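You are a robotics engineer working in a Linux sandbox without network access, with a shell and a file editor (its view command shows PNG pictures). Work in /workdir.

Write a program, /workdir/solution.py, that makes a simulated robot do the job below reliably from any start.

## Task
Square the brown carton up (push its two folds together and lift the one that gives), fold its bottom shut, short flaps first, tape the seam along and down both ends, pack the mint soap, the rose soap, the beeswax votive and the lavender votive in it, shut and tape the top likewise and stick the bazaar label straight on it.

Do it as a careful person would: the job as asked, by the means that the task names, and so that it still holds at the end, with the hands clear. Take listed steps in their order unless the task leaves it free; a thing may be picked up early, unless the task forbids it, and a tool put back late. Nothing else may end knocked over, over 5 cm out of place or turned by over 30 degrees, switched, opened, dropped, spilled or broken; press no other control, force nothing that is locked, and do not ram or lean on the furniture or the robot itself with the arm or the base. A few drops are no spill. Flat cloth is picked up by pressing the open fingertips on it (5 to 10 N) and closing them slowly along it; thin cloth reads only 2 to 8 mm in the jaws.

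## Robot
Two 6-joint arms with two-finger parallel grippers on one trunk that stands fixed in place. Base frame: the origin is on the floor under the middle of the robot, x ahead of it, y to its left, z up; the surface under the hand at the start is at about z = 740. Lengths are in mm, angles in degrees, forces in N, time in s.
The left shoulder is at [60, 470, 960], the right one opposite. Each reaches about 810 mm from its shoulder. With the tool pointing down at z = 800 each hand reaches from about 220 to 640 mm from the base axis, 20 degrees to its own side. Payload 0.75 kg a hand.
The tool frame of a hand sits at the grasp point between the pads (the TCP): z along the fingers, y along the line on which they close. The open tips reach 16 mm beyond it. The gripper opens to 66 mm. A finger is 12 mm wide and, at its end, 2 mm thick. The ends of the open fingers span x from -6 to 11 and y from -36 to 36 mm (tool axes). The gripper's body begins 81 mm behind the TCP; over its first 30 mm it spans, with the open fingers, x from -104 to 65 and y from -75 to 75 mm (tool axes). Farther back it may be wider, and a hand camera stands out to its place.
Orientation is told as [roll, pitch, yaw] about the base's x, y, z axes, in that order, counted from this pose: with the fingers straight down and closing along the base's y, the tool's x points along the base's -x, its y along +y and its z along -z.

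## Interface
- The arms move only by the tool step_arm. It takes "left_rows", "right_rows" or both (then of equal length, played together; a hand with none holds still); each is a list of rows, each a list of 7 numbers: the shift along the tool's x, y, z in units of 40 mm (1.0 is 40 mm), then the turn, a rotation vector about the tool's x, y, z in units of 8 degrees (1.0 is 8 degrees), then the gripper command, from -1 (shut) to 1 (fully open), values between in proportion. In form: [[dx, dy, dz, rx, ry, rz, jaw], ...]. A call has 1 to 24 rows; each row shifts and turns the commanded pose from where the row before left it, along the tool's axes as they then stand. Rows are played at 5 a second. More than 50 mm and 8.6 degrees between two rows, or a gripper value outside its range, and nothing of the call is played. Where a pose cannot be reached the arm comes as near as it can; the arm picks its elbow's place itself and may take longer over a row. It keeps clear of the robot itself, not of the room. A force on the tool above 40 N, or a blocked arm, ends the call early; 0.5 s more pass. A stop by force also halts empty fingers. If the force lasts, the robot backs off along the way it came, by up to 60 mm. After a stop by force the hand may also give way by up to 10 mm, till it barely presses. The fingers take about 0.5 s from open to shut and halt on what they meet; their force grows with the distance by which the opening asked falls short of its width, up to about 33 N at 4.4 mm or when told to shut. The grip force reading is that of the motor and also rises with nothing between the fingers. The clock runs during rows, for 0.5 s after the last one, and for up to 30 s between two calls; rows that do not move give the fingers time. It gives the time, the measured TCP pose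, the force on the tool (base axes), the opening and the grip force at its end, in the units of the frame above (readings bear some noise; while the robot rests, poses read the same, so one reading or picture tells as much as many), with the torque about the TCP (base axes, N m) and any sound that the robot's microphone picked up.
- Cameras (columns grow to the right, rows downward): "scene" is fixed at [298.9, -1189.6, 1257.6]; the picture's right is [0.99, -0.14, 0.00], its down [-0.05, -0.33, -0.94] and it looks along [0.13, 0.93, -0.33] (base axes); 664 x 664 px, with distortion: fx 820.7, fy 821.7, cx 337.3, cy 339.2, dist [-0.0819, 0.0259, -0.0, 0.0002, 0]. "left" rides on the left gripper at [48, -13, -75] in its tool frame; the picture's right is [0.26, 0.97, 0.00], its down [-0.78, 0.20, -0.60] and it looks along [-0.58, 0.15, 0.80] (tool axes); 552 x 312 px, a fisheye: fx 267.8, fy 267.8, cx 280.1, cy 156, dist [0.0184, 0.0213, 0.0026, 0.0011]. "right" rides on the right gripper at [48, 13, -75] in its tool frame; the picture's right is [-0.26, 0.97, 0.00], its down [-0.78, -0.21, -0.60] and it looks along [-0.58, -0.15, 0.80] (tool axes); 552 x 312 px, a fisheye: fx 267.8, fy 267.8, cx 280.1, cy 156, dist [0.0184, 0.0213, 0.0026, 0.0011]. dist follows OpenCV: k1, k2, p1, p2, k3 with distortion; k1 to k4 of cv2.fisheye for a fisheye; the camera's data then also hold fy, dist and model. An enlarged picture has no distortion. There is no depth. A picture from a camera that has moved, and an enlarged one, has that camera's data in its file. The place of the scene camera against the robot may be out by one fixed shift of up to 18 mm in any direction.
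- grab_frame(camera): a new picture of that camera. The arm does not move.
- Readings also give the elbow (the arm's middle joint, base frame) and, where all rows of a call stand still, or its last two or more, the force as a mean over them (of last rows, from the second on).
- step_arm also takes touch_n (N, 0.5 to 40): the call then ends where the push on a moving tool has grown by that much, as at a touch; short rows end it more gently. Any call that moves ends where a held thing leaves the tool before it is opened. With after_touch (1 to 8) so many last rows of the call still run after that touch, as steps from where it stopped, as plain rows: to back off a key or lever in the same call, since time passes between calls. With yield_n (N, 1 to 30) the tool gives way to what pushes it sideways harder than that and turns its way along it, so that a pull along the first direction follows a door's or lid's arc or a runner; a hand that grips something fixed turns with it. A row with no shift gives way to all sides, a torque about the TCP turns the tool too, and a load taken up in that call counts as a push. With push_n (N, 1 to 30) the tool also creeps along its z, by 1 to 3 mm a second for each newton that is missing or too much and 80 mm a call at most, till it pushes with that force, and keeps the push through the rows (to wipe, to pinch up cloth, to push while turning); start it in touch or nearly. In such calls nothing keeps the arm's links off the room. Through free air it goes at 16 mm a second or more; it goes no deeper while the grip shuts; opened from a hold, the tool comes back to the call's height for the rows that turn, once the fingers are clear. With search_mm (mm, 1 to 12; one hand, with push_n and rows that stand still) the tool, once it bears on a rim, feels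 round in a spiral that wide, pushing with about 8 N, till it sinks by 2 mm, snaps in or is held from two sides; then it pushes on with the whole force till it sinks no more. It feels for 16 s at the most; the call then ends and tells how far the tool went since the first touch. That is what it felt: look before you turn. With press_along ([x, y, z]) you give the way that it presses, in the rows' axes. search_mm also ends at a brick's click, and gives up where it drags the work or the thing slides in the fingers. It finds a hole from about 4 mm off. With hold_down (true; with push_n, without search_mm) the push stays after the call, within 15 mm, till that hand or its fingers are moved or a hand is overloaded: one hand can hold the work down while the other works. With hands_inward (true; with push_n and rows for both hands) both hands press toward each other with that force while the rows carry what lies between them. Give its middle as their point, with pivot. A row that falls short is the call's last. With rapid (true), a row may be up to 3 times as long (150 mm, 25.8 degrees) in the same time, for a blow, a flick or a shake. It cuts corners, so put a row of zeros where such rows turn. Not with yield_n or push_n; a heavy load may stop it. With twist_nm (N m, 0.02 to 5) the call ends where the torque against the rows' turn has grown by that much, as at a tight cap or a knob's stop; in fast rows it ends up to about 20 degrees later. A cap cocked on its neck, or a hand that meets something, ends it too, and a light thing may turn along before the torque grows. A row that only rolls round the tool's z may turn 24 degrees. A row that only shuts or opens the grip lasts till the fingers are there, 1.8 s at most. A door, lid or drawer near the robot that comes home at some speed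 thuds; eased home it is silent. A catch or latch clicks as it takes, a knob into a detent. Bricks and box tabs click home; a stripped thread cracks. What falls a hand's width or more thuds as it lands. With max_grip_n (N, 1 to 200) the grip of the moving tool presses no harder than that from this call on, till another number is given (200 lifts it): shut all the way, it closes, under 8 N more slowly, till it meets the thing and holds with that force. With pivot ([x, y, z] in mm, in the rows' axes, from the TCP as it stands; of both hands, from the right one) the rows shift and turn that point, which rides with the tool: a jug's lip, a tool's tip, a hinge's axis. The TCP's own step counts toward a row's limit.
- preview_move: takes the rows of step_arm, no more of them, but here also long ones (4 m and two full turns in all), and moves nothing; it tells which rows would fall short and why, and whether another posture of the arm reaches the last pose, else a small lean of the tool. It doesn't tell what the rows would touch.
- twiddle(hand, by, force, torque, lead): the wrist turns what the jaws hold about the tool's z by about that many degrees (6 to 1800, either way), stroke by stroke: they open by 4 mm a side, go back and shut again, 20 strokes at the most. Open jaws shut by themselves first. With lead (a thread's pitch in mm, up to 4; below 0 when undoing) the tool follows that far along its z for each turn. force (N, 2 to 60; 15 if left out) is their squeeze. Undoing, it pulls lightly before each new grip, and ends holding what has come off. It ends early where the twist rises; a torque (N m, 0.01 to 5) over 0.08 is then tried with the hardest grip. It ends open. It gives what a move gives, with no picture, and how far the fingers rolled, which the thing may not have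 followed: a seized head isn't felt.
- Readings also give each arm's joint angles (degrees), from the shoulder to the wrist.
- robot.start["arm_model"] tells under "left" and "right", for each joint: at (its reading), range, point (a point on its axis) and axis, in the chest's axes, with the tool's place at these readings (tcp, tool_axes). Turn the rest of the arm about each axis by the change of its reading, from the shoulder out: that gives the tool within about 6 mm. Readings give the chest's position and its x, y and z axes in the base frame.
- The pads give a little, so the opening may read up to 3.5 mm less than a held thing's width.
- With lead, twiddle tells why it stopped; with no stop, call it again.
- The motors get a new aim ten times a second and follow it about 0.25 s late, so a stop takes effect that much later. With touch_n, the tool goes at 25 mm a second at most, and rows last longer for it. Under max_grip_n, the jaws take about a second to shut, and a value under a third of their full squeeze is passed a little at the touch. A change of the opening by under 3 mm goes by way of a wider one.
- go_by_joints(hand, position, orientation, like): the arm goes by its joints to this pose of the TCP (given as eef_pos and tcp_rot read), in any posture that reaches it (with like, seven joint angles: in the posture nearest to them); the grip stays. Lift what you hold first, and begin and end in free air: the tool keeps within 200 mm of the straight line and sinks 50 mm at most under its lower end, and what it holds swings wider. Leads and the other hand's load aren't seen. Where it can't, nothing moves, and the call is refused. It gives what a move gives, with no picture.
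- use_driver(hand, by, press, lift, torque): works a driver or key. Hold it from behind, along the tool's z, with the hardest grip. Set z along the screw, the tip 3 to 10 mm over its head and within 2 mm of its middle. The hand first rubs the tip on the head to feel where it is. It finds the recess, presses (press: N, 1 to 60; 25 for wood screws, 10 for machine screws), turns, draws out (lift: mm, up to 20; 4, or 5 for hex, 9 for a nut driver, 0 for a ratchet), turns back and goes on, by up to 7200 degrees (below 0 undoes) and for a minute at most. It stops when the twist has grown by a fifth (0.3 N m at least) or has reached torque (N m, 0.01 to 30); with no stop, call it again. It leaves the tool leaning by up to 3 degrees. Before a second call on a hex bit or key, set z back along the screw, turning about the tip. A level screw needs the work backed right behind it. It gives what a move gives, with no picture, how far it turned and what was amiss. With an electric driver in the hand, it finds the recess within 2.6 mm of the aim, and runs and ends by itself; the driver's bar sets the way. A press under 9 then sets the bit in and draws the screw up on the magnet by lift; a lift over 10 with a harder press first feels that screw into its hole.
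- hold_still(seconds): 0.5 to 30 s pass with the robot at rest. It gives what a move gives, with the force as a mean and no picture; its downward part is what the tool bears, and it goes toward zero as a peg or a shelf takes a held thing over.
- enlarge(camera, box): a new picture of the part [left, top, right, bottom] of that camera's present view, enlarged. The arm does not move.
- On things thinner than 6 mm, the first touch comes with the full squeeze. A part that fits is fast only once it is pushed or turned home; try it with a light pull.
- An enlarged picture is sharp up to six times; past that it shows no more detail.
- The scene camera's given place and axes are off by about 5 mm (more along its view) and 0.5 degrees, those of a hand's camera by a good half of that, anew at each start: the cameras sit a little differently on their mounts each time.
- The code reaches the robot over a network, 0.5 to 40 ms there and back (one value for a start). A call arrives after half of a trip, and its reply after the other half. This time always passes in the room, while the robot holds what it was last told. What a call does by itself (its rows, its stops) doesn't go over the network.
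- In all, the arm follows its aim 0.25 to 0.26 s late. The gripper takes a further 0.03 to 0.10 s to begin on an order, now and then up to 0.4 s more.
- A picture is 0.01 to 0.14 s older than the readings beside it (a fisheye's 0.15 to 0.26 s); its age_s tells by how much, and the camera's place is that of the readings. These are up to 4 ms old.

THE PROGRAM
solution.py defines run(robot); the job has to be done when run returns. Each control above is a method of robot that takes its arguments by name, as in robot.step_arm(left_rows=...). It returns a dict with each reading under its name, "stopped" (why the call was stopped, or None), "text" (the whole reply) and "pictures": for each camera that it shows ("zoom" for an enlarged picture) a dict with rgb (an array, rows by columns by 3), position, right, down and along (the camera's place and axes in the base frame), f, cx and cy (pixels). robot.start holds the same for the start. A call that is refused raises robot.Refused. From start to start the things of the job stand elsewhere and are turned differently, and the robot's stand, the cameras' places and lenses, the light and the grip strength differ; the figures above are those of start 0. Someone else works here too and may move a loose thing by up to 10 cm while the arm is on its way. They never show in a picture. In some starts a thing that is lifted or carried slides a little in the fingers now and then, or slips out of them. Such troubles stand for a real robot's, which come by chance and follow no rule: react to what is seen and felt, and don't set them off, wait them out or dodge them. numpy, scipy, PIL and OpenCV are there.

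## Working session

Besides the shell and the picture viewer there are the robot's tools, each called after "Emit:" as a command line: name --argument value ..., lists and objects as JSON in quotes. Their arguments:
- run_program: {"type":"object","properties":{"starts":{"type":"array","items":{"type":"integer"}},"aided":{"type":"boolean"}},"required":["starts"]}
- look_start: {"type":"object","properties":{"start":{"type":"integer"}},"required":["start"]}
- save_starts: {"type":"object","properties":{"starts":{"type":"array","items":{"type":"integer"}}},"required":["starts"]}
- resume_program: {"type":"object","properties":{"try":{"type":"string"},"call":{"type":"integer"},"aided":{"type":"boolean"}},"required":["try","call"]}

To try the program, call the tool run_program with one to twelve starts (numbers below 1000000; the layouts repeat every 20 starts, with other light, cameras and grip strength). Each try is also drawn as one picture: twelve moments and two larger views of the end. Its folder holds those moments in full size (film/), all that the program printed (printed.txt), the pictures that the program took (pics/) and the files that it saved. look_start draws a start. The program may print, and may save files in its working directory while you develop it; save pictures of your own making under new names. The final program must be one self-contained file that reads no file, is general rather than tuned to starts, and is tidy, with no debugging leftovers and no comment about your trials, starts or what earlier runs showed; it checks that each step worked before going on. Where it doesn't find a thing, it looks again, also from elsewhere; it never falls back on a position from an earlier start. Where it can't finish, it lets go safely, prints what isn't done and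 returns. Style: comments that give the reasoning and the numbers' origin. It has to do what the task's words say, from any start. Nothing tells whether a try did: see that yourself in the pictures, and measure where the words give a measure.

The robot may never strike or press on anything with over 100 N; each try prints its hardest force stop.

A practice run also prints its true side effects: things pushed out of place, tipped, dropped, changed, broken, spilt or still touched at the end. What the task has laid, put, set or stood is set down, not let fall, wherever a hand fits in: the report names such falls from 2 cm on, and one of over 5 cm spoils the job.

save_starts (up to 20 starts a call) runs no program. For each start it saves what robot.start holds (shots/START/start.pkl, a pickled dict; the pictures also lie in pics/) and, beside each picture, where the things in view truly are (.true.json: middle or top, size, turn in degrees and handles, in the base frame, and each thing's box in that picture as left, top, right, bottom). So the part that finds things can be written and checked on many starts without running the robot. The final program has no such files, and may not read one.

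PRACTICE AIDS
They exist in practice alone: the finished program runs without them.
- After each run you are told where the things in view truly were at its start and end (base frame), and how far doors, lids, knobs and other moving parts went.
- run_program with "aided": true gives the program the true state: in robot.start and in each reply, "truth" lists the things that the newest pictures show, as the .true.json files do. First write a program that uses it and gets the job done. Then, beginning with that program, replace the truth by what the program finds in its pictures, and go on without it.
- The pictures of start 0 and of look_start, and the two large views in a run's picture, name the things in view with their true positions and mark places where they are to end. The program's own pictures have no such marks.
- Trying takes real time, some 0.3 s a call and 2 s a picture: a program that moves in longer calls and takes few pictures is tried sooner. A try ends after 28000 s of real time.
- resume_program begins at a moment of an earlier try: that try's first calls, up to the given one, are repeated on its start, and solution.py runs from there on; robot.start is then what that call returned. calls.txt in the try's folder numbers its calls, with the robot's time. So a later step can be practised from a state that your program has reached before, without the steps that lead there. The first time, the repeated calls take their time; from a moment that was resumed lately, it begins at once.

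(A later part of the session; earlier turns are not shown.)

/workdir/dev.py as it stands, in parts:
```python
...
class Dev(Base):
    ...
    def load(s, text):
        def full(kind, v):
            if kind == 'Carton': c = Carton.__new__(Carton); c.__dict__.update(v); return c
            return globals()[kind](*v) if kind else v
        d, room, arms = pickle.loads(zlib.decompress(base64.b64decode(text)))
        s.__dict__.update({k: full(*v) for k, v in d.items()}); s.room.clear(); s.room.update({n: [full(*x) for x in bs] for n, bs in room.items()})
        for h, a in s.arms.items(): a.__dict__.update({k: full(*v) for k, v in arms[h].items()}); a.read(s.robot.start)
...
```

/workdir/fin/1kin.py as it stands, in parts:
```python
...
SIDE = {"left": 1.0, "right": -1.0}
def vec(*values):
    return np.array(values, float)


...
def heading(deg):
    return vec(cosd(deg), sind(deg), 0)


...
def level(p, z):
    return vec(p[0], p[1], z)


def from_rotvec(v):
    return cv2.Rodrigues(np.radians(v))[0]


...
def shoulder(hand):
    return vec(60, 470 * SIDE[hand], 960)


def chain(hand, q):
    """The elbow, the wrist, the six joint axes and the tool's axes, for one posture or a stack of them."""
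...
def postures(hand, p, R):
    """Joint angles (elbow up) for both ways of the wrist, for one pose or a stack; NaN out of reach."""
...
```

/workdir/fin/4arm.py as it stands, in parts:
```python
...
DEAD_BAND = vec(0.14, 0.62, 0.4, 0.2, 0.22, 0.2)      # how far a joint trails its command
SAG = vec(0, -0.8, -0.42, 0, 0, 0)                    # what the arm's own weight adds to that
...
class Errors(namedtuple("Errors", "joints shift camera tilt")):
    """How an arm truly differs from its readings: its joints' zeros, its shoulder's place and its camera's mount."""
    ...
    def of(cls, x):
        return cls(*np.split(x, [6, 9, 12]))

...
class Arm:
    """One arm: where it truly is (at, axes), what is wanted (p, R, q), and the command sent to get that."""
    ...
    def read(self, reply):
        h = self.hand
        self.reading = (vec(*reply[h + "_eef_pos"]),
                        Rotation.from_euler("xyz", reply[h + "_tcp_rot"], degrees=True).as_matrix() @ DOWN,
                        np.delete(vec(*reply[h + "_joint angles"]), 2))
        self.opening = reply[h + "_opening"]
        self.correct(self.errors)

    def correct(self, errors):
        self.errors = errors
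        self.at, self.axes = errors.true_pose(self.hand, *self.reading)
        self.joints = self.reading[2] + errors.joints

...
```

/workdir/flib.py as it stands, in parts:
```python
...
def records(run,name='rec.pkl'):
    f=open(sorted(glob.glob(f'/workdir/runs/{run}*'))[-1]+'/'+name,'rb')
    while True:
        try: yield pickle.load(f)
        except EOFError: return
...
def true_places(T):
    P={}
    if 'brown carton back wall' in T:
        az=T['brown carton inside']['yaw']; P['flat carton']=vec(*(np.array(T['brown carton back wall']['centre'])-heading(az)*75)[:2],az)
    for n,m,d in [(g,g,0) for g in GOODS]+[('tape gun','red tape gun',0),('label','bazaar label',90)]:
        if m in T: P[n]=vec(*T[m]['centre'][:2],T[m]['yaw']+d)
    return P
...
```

View /workdir/pics/a.png

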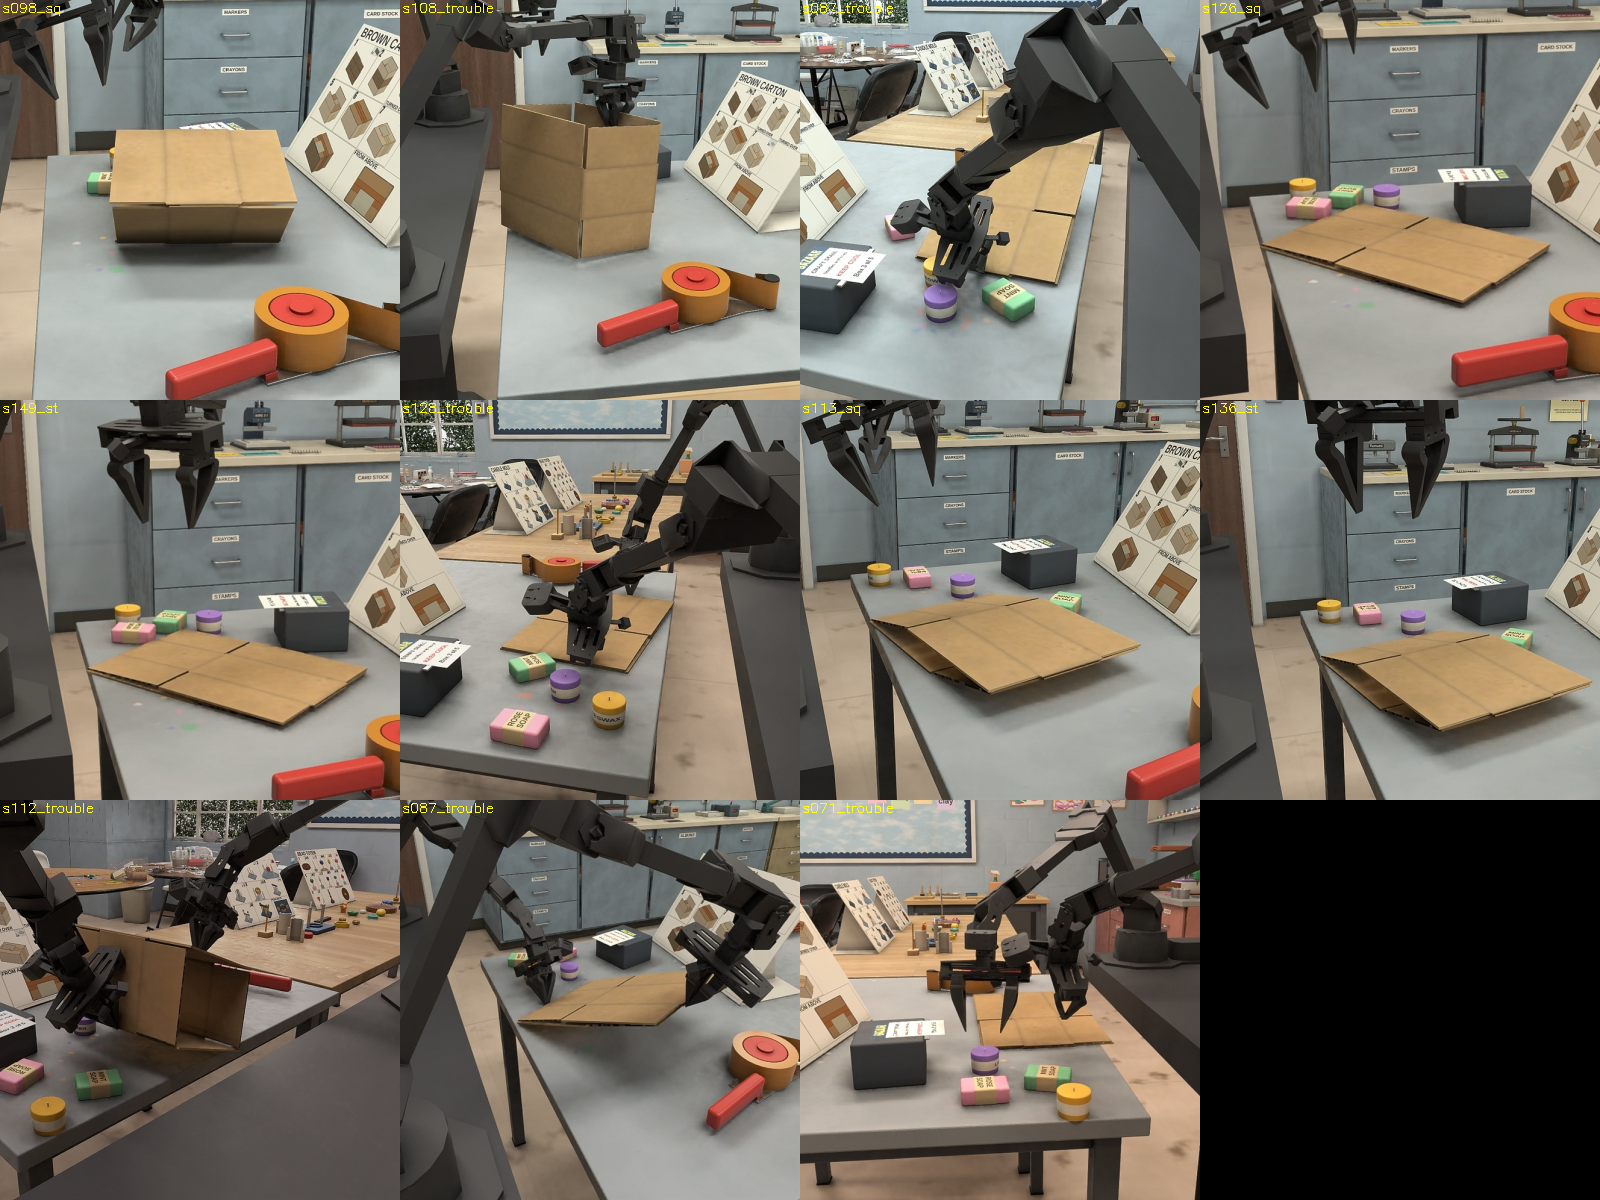

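```bash
cd /workdir; cat >> flib.py <<'E'
def trace(run,a,b):
    """(n, name, kwargs, reply, {hand:(tip,axes)}) with the calibrated errors"""
    E=None
    for d in records(run,'views.pkl'): E={k:Errors.of(x[2]) for k,x in d['arms'].items()}
    for n,name,k,r in records(run):
        if a<=n<=b and 'left_eef_pos' in r:
            out={}
            for h in SIDE:
                arm=Arm(h,r); arm.correct(E[h]); out[h]=(arm.tip,arm.axes)
            yield n,name,k,r,out
E
cat > /tmp/t6.py <<'E'
exec(open('/workdir/flib.py').read())
for s,a,b in ((0,53,90),(1,51,85),(15,89,120)):
    run=f'068_start{s}'; pl=[d for d in records(run,'views.pkl') if d['n']<=a][-1]; T=true_places(pl['truth'])['flat carton']; u=heading(T[2]); F=level(T,740)-u*185; A=np.column_stack([u,np.cross(Z,u),Z])
    print('start',s)
    for n,name,k,r,o in trace(run,a,b):
        print(n,'LR' if len([x for x in k if 'rows' in x])==2 else 'L ' if 'left_rows' in k else ' R',*[ (o[h][0]-F)@A for h in SIDE],(np.array(r['right_wrist_force'])@A).round())
E
python3 /tmp/t6.py
```

```text
start 0
53 LR [ -8.6 -24.5  20.5] [391.7 -25.5  14.3] [ 1. -4.  5.]
54 L  [ -8.4 -24.4  19.1] [391.8 -24.8  14.3] [ 0. -4.  4.]
55 L  [ -8.4 -24.1  16.9] [391.8 -24.7  14.2] [-0. -3.  4.]
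56 L  [ -8.3 -24.   15.3] [391.8 -24.6  14.2] [ 1. -2.  3.]
57 L  [ -8.5 -24.1  12.4] [391.9 -24.5  14.2] [ 1. -2.  3.]
58 L  [ -8.1 -24.   11.5] [391.9 -24.5  14.2] [-0. -2.  4.]
59 L  [ -8.6 -24.3   8.7] [391.8 -24.4  14.1] [ 2. -3.  3.]
60 L  [ -8.1 -23.7   7.6] [391.8 -24.4  14.1] [ 1. -2.  3.]
61 L  [ -8.5 -24.3   5. ] [391.8 -24.3  14.1] [ 0. -2.  4.]
62 L  [ -8.2 -23.7   3.5] [391.8 -24.3  14. ] [ 0. -2.  2.]
63 L  [ -8.2 -23.9   2.1] [391.8 -24.2  14.2] [ 0. -2.  3.]
64 L  [ -7.8 -23.5   2. ] [391.8 -24.2  14.2] [-0. -2.  4.]
65  R [ -7.7 -23.4   2.1] [390.6 -23.2  13.3] [ 1. -2.  4.]
66  R [ -7.8 -23.3   1.8] [390.8 -24.2  11. ] [ 0. -5.  4.]
67  R [ -7.7 -23.3   1.8] [390.8 -24.2   9.4] [ 1. -4.  3.]
68  R [ -7.6 -23.1   1.8] [390.6 -23.2   7.5] [ 0. -6.  4.]
69  R [ -7.6 -23.1   1.8] [390.7 -23.    5.6] [ 1. -5.  5.]
70  R [ -7.5 -23.    1.8] [390.9 -23.    3.7] [ 1. -6.  4.]
71  R [ -7.5 -22.9   1.8] [391.  -23.1   1.9] [ 1. -4.  4.]
72  R [ -7.4 -22.9   1.8] [391.  -23.1  -0.4] [ 1. -7.  7.]
73  R [ -7.3 -22.7   1.9] [391.1 -22.8  -0.6] [ 2. -8. 11.]
74  R [ -7.3 -22.6   1.8] [391.2 -22.8  -0.7] [  4. -11.  18.]
75  R [ -7.2 -22.6   1.9] [392.  -24.1   7.9] [ 2. -1.  4.]
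76  R [ -7.2 -22.6   1.9] [386.8 -24.1   7.3] [ 0. -2.  4.]
77  R [ -7.1 -22.5   1.9] [382.9 -23.7   7.4] [ 2. -6.  4.]
78  R [ -7.1 -22.5   1.9] [378.4 -23.    7.1] [ 1. -6.  4.]
79  R [ -7.1 -22.4   1.9] [374.4 -24.    6.9] [ 2. -5.  2.]
80  R [ -7.  -22.4   1.9] [370.1 -23.3   7.7] [ 1. -4.  4.]
81  R [ -7.  -22.4   1.9] [366.7 -23.1   7.4] [ 2. -5.  5.]
82  R [ -7.  -22.3   1.9] [364.8 -22.2   6.9] [ 5. -5.  5.]
83  R [ -8.4 -20.6   2. ] [363.5 -21.4   6.6] [ 4. -5.  4.]
84 LR [ -9.5 -19.6   2.1] [360.3 -20.   32.9] [ 3.  3. -7.]
85 LR [ -9.5 -18.    2. ] [358.1 -20.4  34.2] [12.  3. -1.]
86 LR [ -9.6 -18.    2. ] [355.9 -17.8  53.4] [10.  1. -6.]
87 LR [-15.7 -12.6   2.1] [340.  -14.3  98.4] [10.  0. -4.]
88 LR [-21.9  -8.4   1.7] [291.9 -18.4 131.7] [ 3.  4. -3.]
89 LR [-22.1  -8.4   1.7] [269.4 -18.5 142.7] [ 4. -1. -3.]
90 L  [-73.4 -23.8  82. ] [267.3 -19.9 143. ] [ 2. -1. -3.]
start 1
51  R [-330.6 -332.3  294.8] [  35.9 -201.3   12. ] [-2.  0.  3.]
52  R [-330.7 -332.3  295. ] [  37.7 -202.4    8.5] [ 5. -2.  2.]
53  R [-330.7 -332.2  295.2] [  25.8 -192.1   79.4] [-1.  0. -6.]
54  R [-330.8 -332.   295.3] [  64.1 -215.5  224.7] [-11.   2.  -1.]
56  R [-330.9 -331.9  295.2] [ 106.7 -189.1   85.9] [-1.  1.  4.]
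57  R [-330.9 -331.9  295.2] [ 107.9 -190.4   82.4] [0. 0. 4.]
59  R [-330.9 -331.9  295.2] [ 116.5 -198.2    8.8] [-0.  1.  3.]
60  R [-330.9 -331.8  295.2] [ 116.  -198.5    7.8] [-3.  1.  5.]
61  R [-330.9 -331.8  295.3] [ 117.3 -197.9   65. ] [-1.  0. -7.]
62  R [-330.9 -331.8  295.2] [ -39.  -104.7   81.8] [13. -8.  0.]
63  R [-331.  -331.6  295.2] [-71.8 -58.3  65.2] [ 6. -3.  1.]
64  R [-331.  -331.6  295.2] [-73.1 -55.7  67.6] [16. -9. -0.]
65  R [-331.  -331.6  295.2] [-71.2 -57.7  13.5] [ 6. -4.  2.]
66  R [-331.  -331.6  295.2] [-69.8 -58.4   9.3] [12. -9.  2.]
67  R [-331.  -331.6  295.2] [-71.  -58.    8.6] [ 9. -5.  4.]
68  R [-331.  -331.6  295.2] [-70.4 -58.    6.7] [ 8. -4.  3.]
69  R [-331.  -331.6  295.2] [-71.1 -57.8  59.5] [-2.  2. -5.]
71  R [-331.  -331.6  295.2] [ 95.2 -41.4  59.3] [-11.   9.  -4.]
72  R [-331.  -331.6  295.2] [ 95.8 -40.1  62.3] [-10.   9.  -5.]
73  R [-331.  -331.6  295.2] [ 95.7 -40.3  62.5] [-8.  6. -4.]
74  R [-331.  -331.6  295.2] [ 95.8 -42.1  62.5] [-8.  8. -5.]
75  R [-331.  -331.5  295.2] [ 94.  -41.9  24.6] [-0.  1.  4.]
76  R [-331.  -331.5  295.2] [ 94.7 -42.5  21.4] [ 2. -2.  3.]
77  R [-331.  -331.5  295.2] [ 93.9 -41.9  20.2] [-1. -0.  3.]
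78  R [-331.  -331.5  295.2] [ 94.4 -42.2  17.4] [ 2. -2.  3.]
79  R [-331.  -331.5  295.2] [ 93.9 -42.   15.6] [ 1. -0.  3.]
80  R [-331.  -331.5  295.2] [ 94.3 -42.3  12.8] [ 2. -3.  3.]
81  R [-331.  -331.5  295.1] [ 94.5 -42.6  10.6] [ 3. -4.  4.]
82  R [-331.  -331.5  295.1] [ 94.2 -42.4  10.4] [ 3. -3.  6.]
83  R [-331.  -331.5  295.1] [ 94.  -42.2  10.3] [ 6. -5. 10.]
84  R [-331.  -331.5  295.1] [ 116.7 -118.8   63. ] [-3.  2. -7.]
85  R [-331.  -331.5  295. ] [218.4 -95.7 275.7] [-4.  3. -3.]
start 15
89 LR [ -8.1 -28.7  11.7] [394.  -35.9  14. ] [-3. -4.  3.]
90 L  [ -8.6 -28.5   8.8] [394.2 -35.7  13.8] [-3. -4.  3.]
91 L  [ -8.2 -28.9   7.1] [394.1 -35.6  13.7] [-3. -4.  4.]
92 L  [ -6.1 -30.2   7.7] [394.1 -35.6  13.6] [-3. -4.  3.]
93  R [ -6.2 -30.2   7.5] [393.8 -36.4  12.1] [-6. -6.  4.]
94  R [ -6.1 -30.1   7.4] [395.5 -34.7  11.4] [-2. -2.  2.]
95  R [ -6.1 -30.1   7.3] [395.4 -34.5  10.5] [ 0. -1.  3.]
96  R [ -6.1 -30.1   7.2] [395.4 -34.7   8.3] [-1. -2.  3.]
97  R [ -6.1 -30.1   7.1] [395.4 -34.6   6.8] [-1. -2.  3.]
98  R [ -6.1 -30.1   7. ] [395.6 -34.7   5.6] [1. 1. 4.]
99  R [ -6.1 -30.1   7. ] [394.6 -35.6   1.6] [-11. -12.   7.]
100  R [ -6.1 -30.1   6.9] [394.6 -35.6   1.5] [ -9. -11.   7.]
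101  R [ -6.1 -30.1   6.8] [394.6 -35.5   1.3] [-11. -13.   9.]
102  R [ -6.  -30.    6.6] [391.5 -38.9   5.5] [-2. -2.  2.]
103  R [ -6.1 -29.8   6.3] [388.2 -39.1   2.5] [11. 12. -7.]
104  R [ -6.1 -29.8   6.3] [384.  -39.8   2.4] [12. 13. -6.]
105  R [ -6.1 -29.8   6.2] [380.7 -39.4   2.5] [13. 12. -6.]
106  R [ -6.  -29.7   6.1] [377.4 -39.1   2.8] [12. 11. -6.]
107  R [ -6.  -29.7   6. ] [372.5 -38.3   2.9] [11. 11. -6.]
108  R [ -6.1 -29.7   5.9] [370.8 -39.2   3.3] [12. 12. -6.]
109  R [ -6.1 -29.7   5.8] [366.5 -39.1   3.4] [12. 11. -6.]
110  R [ -6.1 -29.7   5.8] [365.2 -40.1   4.1] [12. 12. -7.]
111 LR [ -5.2 -30.    6.3] [363.6 -44.4  30.9] [12.  6. -6.]
112 LR [  3.9 -18.   11.8] [315.6 -22.6  34.7] [ 5.  7. -3.]
113 LR [  2.  -22.4  10.6] [331.3 -32.   48.2] [ 8. 10. -5.]
114 LR [ -0.1 -22.7   8.4] [316.9 -36.4  95.1] [ 8.  9. -5.]
115 LR [ -1.4 -22.8   8.1] [286.2 -39.8 128.3] [ 6. 10. -3.]
116 LR [ -1.4 -22.8   8. ] [266.3 -40.3 142.3] [ 7. 11. -2.]
117 L  [-69.5 -28.3  91.1] [266.2 -40.4 142.6] [ 6.  9. -2.]
118  R [-69.8 -28.5  91.9] [119.  -35.7 115.7] [-1. -1. -4.]
119  R [-69.9 -28.5  92.9] [215.2 -39.  190.3] [ 0.  2. -5.]
120 L  [-63.   97.9 254.5] [215.6 -38.7 191.4] [ 1.  3. -5.]
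```

```bash
cd /workdir; sed -i "s#glob.glob(f'/workdir/runs/{run}\*'))\[-1\]#glob.glob(f'/workdir/runs/{run}') or glob.glob(f'/workdir/runs/{run}*'))[-1]#" flib.py
cat > /tmp/t7.py <<'E'
exec(open('/workdir/flib.py').read())
from scipy.optimize import least_squares
np.set_printoptions(precision=2)
def data(run,s,h,last):
    rows=[];ends=[];qs=[]; first=None
    for n,name,k,r in records(run):
        if n>last or r.get('stopped'): break
        if first is None and 'left_eef_pos' in r: first=r
        if name=='step_arm' and h+'_rows' in k:
            rows+=k[h+'_rows']; ends.append(len(rows)-1); qs.append(Arm(h,r).reading[2])
    st=pickle.load(open(f'/workdir/shots/{s}/start.pkl','rb')); a=Arm(h,st); p,R=a.sent; P=[];RR=[]
    for row in rows: p,R=p+R@np.array(row[:3])*40,R@from_rotvec(np.array(row[3:6])*8); P.append(p); RR.append(R)
    return a,np.array(P),np.array(RR),ends,np.array(qs)
def torques(h,q):
    e,w,ax,R=chain(h,q); sh=shoulder(h); z=R[...,2]; x=R[...,0]
    g=lambda a,l: (np.cross(a,l))[...,2]/300
    return g(ax[1],e-sh),g(ax[1],w-e),g(ax[1],z*100),g(ax[3],z*100),g(ax[4],z*100)
def sim(h,a,P,RR,x):
    D=from_rotvec(x[3:6]); p0=a.sent[0]; Q=postures(h,p0+x[:3]+(P-p0)@D.T,D@RR); q=a.reading[2].copy(); out=[]
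    for i in range(len(P)):
        c=min(Q[:,i],key=lambda c:np.abs(c-q).sum())
        if np.isnan(c).any(): out.append(q); continue
        tu,tf,th,t4,t5=torques(h,c); t2=tu+.6*tf+.6*th; t3=.6*tf+.6*th
        b=x[12:18]+vec(0,x[18]*t2,x[19]*t3,x[20]*t4,x[21]*t5,0); d=x[6:12]+vec(0,x[22]*abs(t2),x[23]*abs(t3),0,0,0)
        q=np.clip(q,c-b-d,c-b+d); out.append(q)
    return np.array(out)
for s,last in ((0,53),(15,62),(8,51),(3,47)):
  for h in SIDE:
    a,P,RR,ends,qs=data(f'068_start{s}',s,h,last)
    x0=np.r_[np.zeros(6),DEAD_BAND,SAG,np.zeros(6)]; r0=sim(h,a,P,RR,x0)[ends]-qs
    f=least_squares(lambda x:np.r_[(sim(h,a,P,RR,x)[ends]-qs).ravel(),(x-x0)*.003],x0,loss='soft_l1',f_scale=.1,diff_step=None,max_nfev=12)
    x=f.x; r=sim(h,a,P,RR,x)[ends]-qs
    print(s,h,len(ends),'rms0',r0.std(0),'rms',r.std(0)); print('   D',x[:6],'d',x[6:12],'b',x[12:18],'g',x[18:])
E
timeout 550 python3 /tmp/t7.py
```

```text
0 left 19 rms0 [0.1  0.4  0.26 0.36 0.24 0.3 ] rms [0.13 0.16 0.27 0.14 0.18 0.24]
   D [ 0.67 -0.84 -2.11  0.18  0.17  0.09] d [ 0.11 -0.12  0.11  0.16  0.13  0.29] b [ 0.02 -0.22 -0.86 -0.04 -0.07  0.21] g [ 0.67 -0.58  1.54  0.16  0.76  0.62]
0 right 17 rms0 [0.13 0.35 0.2  0.28 0.2  0.34] rms [0.16 0.08 0.09 0.19 0.14 0.28]
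   D [-0.12 -0.19 -2.31 -0.25  0.04 -0.17] d [ 0.14 -0.01 -0.02  0.24  0.12  0.12] b [-0.12 -0.4   0.57 -0.09 -0.09 -0.07] g [ 0.76  1.3   0.88 -0.27  0.66  0.65]
15 left 31 rms0 [0.13 0.46 0.49 0.34 0.23 0.27] rms [0.15 0.3  0.29 0.19 0.21 0.2 ]
   D [ 0.56 -1.1  -2.61  0.15  0.07 -0.16] d [ 0.08 -2.03 -1.63  0.19  0.17  0.26] b [ 0.11 -1.5   1.94 -0.06 -0.1  -0.06] g [-0.42  4.56  2.06 -1.38  2.13  3.88]
15 right 14 rms0 [0.22 0.47 0.32 0.37 0.21 0.44] rms [0.18 0.18 0.2  0.39 0.19 0.4 ]
   D [ 0.43  0.39 -0.89 -0.11 -0.02 -0.1 ] d [ 0.03  0.49 -0.01  0.18  0.1   0.1 ] b [-0.11 -0.19  0.43  0.17 -0.15 -0.18] g [ 0.68  1.45  1.13  0.54 -0.08  0.59]
8 left 19 rms0 [0.15 0.35 0.23 0.36 0.25 0.38] rms [0.12 0.14 0.17 0.24 0.21 0.28]
   D [-0.55  0.67 -3.36  0.45  0.41  0.03] d [0.07 0.6  1.29 0.23 0.01 0.11] b [-0.03  0.35 -0.48 -0.12 -0.14  0.12] g [ 1.18 -1.09  0.1   0.8   0.22 -1.58]
8 right 15 rms0 [0.2  0.38 0.26 0.3  0.18 0.33] rms [0.21 0.18 0.16 0.15 0.14 0.31]
   D [ 1.19  1.07  0.3   0.09 -0.12 -0.06] d [0.13 0.27 0.32 0.03 0.16 0.2 ] b [ 0.03 -0.11 -0.19  0.1  -0.13  0.05] g [0.64 0.65 2.15 0.99 0.26 0.37]
3 left 15 rms0 [0.26 0.35 0.15 0.25 0.16 0.27] rms [0.26 0.16 0.14 0.12 0.17 0.24]
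   D [-0.03  0.13  0.64 -0.14 -0.12 -0.03] d [ 0.14  0.23 -0.19  0.15  0.17  0.09] b [ 0.06 -0.18 -0.83  0.03  0.03  0.01] g [ 0.89 -0.72  1.77  1.06  0.45  0.96]
3 right 16 rms0 [0.14 0.31 0.39 0.3  0.25 0.35] rms [0.16 0.15 0.33 0.2  0.21 0.22]
   D [-0.24 -0.02 -1.24 -0.21  0.   -0.03] d [ 0.13 -0.02  0.48  0.23  0.23  0.13] b [-0.1  -0.4   0.11 -0.22 -0.07  0.02] g [0.76 0.6  1.78 0.37 0.79 0.  ]
```

```bash
cd /workdir; sed -i 's/^for s,a,b in .*/for s,a,b in eval(sys.argv[2]):/; s/068_start/{sys.argv[1]}_start/' /tmp/t6.py; python3 /tmp/t6.py 068 '((19,95,126),(3,98,106))' | awk 'NR<6 || NR%2==0 || NR>33'; grep -a "" runs/068_start9/calls.txt | sed -n '44,48p;66,70p' | cut -c1-200; python3 - <<'E'
exec(open('/workdir/flib.py').read())
for n,name,k,r in records('068_start9'):
    if n in (66,67,68,69): print(n,r['left_eef_pos'],r['left_joint angles'],r['right_eef_pos'],[ (a,x) for a,x in r.items() if isinstance(x,str)])
E
```

```text
start 19
95 LR [  0.4 -31.8  22.1] [400.8 -34.2  15. ] [-1. -3.  4.]
96 L  [  0.8 -31.4  20.5] [400.9 -34.1  14.9] [-1. -2.  4.]
97 L  [  1.2 -31.2  18.5] [400.9 -34.   14.8] [-0. -2.  4.]
98 L  [  1.5 -30.9  16.9] [400.9 -34.   14.8] [-1. -2.  4.]
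99 L  [  1.7 -30.4  15.9] [401.  -33.9  14.7] [-1. -2.  4.]
101  R [  1.5 -30.3  13.3] [400.6 -34.7  12.5] [-1. -4.  4.]
103  R [  1.7 -30.1  13.4] [400.9 -33.9   8.7] [-2. -5.  4.]
105  R [  1.8 -30.   13.5] [401.3 -32.5   5.2] [-2. -4.  4.]
107  R [  2.  -29.9  13.5] [401.1 -32.8   1.6] [-2. -6.  4.]
109  R [  2.4 -29.8  13.6] [401.3 -32.8  -1.9] [-2. -7.  8.]
111  R [  2.5 -29.6  13.5] [401.2 -34.1   6.3] [-1. -2.  3.]
113  R [  2.5 -29.5  13.5] [392.5 -33.3   5.7] [ 3.  5. -4.]
115  R [  2.6 -29.5  13.4] [384.2 -34.6   5.3] [ 2.  7. -7.]
117  R [  2.6 -29.4  13.3] [377.1 -33.9   5.1] [ 3.  6. -6.]
119  R [  2.7 -29.4  13.2] [369.6 -33.8   4.8] [ 2.  6. -6.]
121  R [  2.7 -29.3  13.1] [360.8 -34.3   5.5] [ 2.  7. -6.]
123  R [  2.7 -29.1  13.2] [352.9 -34.3   5.7] [ 2.  5. -6.]
125  R [  2.7 -29.1  13.1] [344.8 -33.8   5. ] [ 3.  7. -6.]
start 3
98  R [ 2.9 -3.1  1.1] [375.8  -5.7   9.2] [ 8. 12. -6.]
99 LR [ 3.1 -2.5  1. ] [373.7  -7.6  35.5] [ 9.  8. -7.]
100 LR [ 3.  -2.7  0.9] [370.8  -8.6  37.8] [18.  9. -4.]
101 LR [ 2.8 -1.3  0.9] [368.7  -7.8  56.1] [12.  8. -5.]
102 LR [2.5 1.  1. ] [358.9  -8.9 104. ] [13.  6. -1.]
103 LR [1.2 5.1 1.3] [307.6  -7.5 135.3] [ 5.  9. -2.]
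104 LR [1.2 5.1 1.3] [286.3  -7.9 146.4] [ 7. 11. -1.]
105 L  [-62.9  -2.6  78.1] [281.3  -7.5 146.6] [ 5. 10. -1.]
106  R [-63.   -2.8  80.8] [128.5  -9.3 114.8] [ 0.  0. -6.]
44 131.4 s step_arm
45 136.9 s step_arm
46 137.7 s step_arm
47 137.7 s grab_frame
48 146.6 s step_arm
66 165.0 s grab_frame
67 168.7 s step_arm
68 169.6 s step_arm
69 170.6 s step_arm
70 170.6 s grab_frameTraceback (most recent call last):
  File "<stdin>", line 3, in <module>
KeyError: 'left_eef_pos'
```

```bash
cd /workdir; python3 - <<'E'
exec(open('/workdir/flib.py').read())
for n,name,k,r in records('068_start9'):
    if n in (65,67,68,69) and name=='step_arm': print(n,len(k.get('left_rows',[])),r['left_eef_pos'],r['left_joint angles'],r['right_eef_pos'],r['left_wrist_force'],[ (a,x) for a,x in r.items() if isinstance(x,str)], list(r))
E
ls runs/068_start9; sed -n '56,70p' runs/068_start9/calls.txt | tr '\n' ';'
```

```text
65 0 [305.1, 287.8, 1048.1] [33.3, -15.7, 0.0, 109.6, 5.2, 77.7, -21.9] [459.1, -36.5, 824.9] [2.4, -1.1, 0.1] [] ['stopped', 't', 'left_eef_pos', 'left_tcp_rot', 'left_wrist_force', 'left_torque', 'left_opening', 'left_gripper_force', 'left_joint angles', 'left_elbow', 'right_eef_pos', 'right_tcp_rot', 'right_wrist_force', 'right_torque', 'right_opening', 'right_gripper_force', 'right_joint angles', 'right_elbow', "right joints allow a turn about the tool's z of", 'chest position', 'chest axes', 'truth']
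67 15 [336.0, -115.1, 848.7] [61.2, 48.8, 0.0, 59.2, 16.7, 44.0, 56.0] [469.1, -47.3, 824.3] [-4.3, 12.6, 13.9] [] ['stopped', 't', 'left_eef_pos', 'left_tcp_rot', 'left_wrist_force', 'left_torque', 'left_opening', 'left_gripper_force', 'left_joint angles', 'left_elbow', 'right_eef_pos', 'right_tcp_rot', 'right_wrist_force', 'right_torque', 'right_opening', 'right_gripper_force', 'right_joint angles', 'right_elbow', "left joints allow a turn about the tool's z of", 'chest position', 'chest axes', 'truth']
68 2 [331.9, -116.5, 846.2] [61.3, 49.0, 0.0, 59.4, 17.9, 43.9, 55.5] [466.3, -49.4, 820.4] [5.9, -1.1, 24.1] [] ['stopped', 't', 'left_eef_pos', 'left_tcp_rot', 'left_wrist_force', 'left_torque', 'left_opening', 'left_gripper_force', 'left_joint angles', 'left_elbow', 'right_eef_pos', 'right_tcp_rot', 'right_wrist_force', 'right_torque', 'right_opening', 'right_gripper_force', 'right_joint angles', 'right_elbow', "left joints allow a turn about the tool's z of", 'chest position', 'chest axes', 'truth']
69 2 [326.9, -114.5, 841.2] [61.7, 49.0, 0.0, 60.1, 17.8, 44.1, 55.9] [461.9, -49.2, 815.1] [4.1, 8.4, 28.1] [] ['stopped', 't', 'left_eef_pos', 'left_tcp_rot', 'left_wrist_force', 'left_torque', 'left_opening', 'left_gripper_force', 'left_joint angles', 'left_elbow', 'right_eef_pos', 'right_tcp_rot', 'right_wrist_force', 'right_torque', 'right_opening', 'right_gripper_force', 'right_joint angles', 'right_elbow', "left joints allow a turn about the tool's z of", 'chest position', 'chest axes', 'truth']
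calls.txt
ck_47_survey.txt
film
film.png
log.txt
pics
printed.txt
rec.pkl
s071_trouble.jpg
solution.py
views.pkl
56 156.3 s step_arm;57 157.1 s step_arm;58 157.8 s step_arm;59 158.6 s step_arm;60 159.9 s step_arm;61 160.7 s step_arm;62 161.4 s step_arm;63 162.1 s step_arm;64 163.5 s step_arm;65 164.9 s step_arm;66 165.0 s grab_frame;67 168.7 s step_arm;68 169.6 s step_arm;69 170.6 s step_arm;70 170.6 s grab_frame;
```

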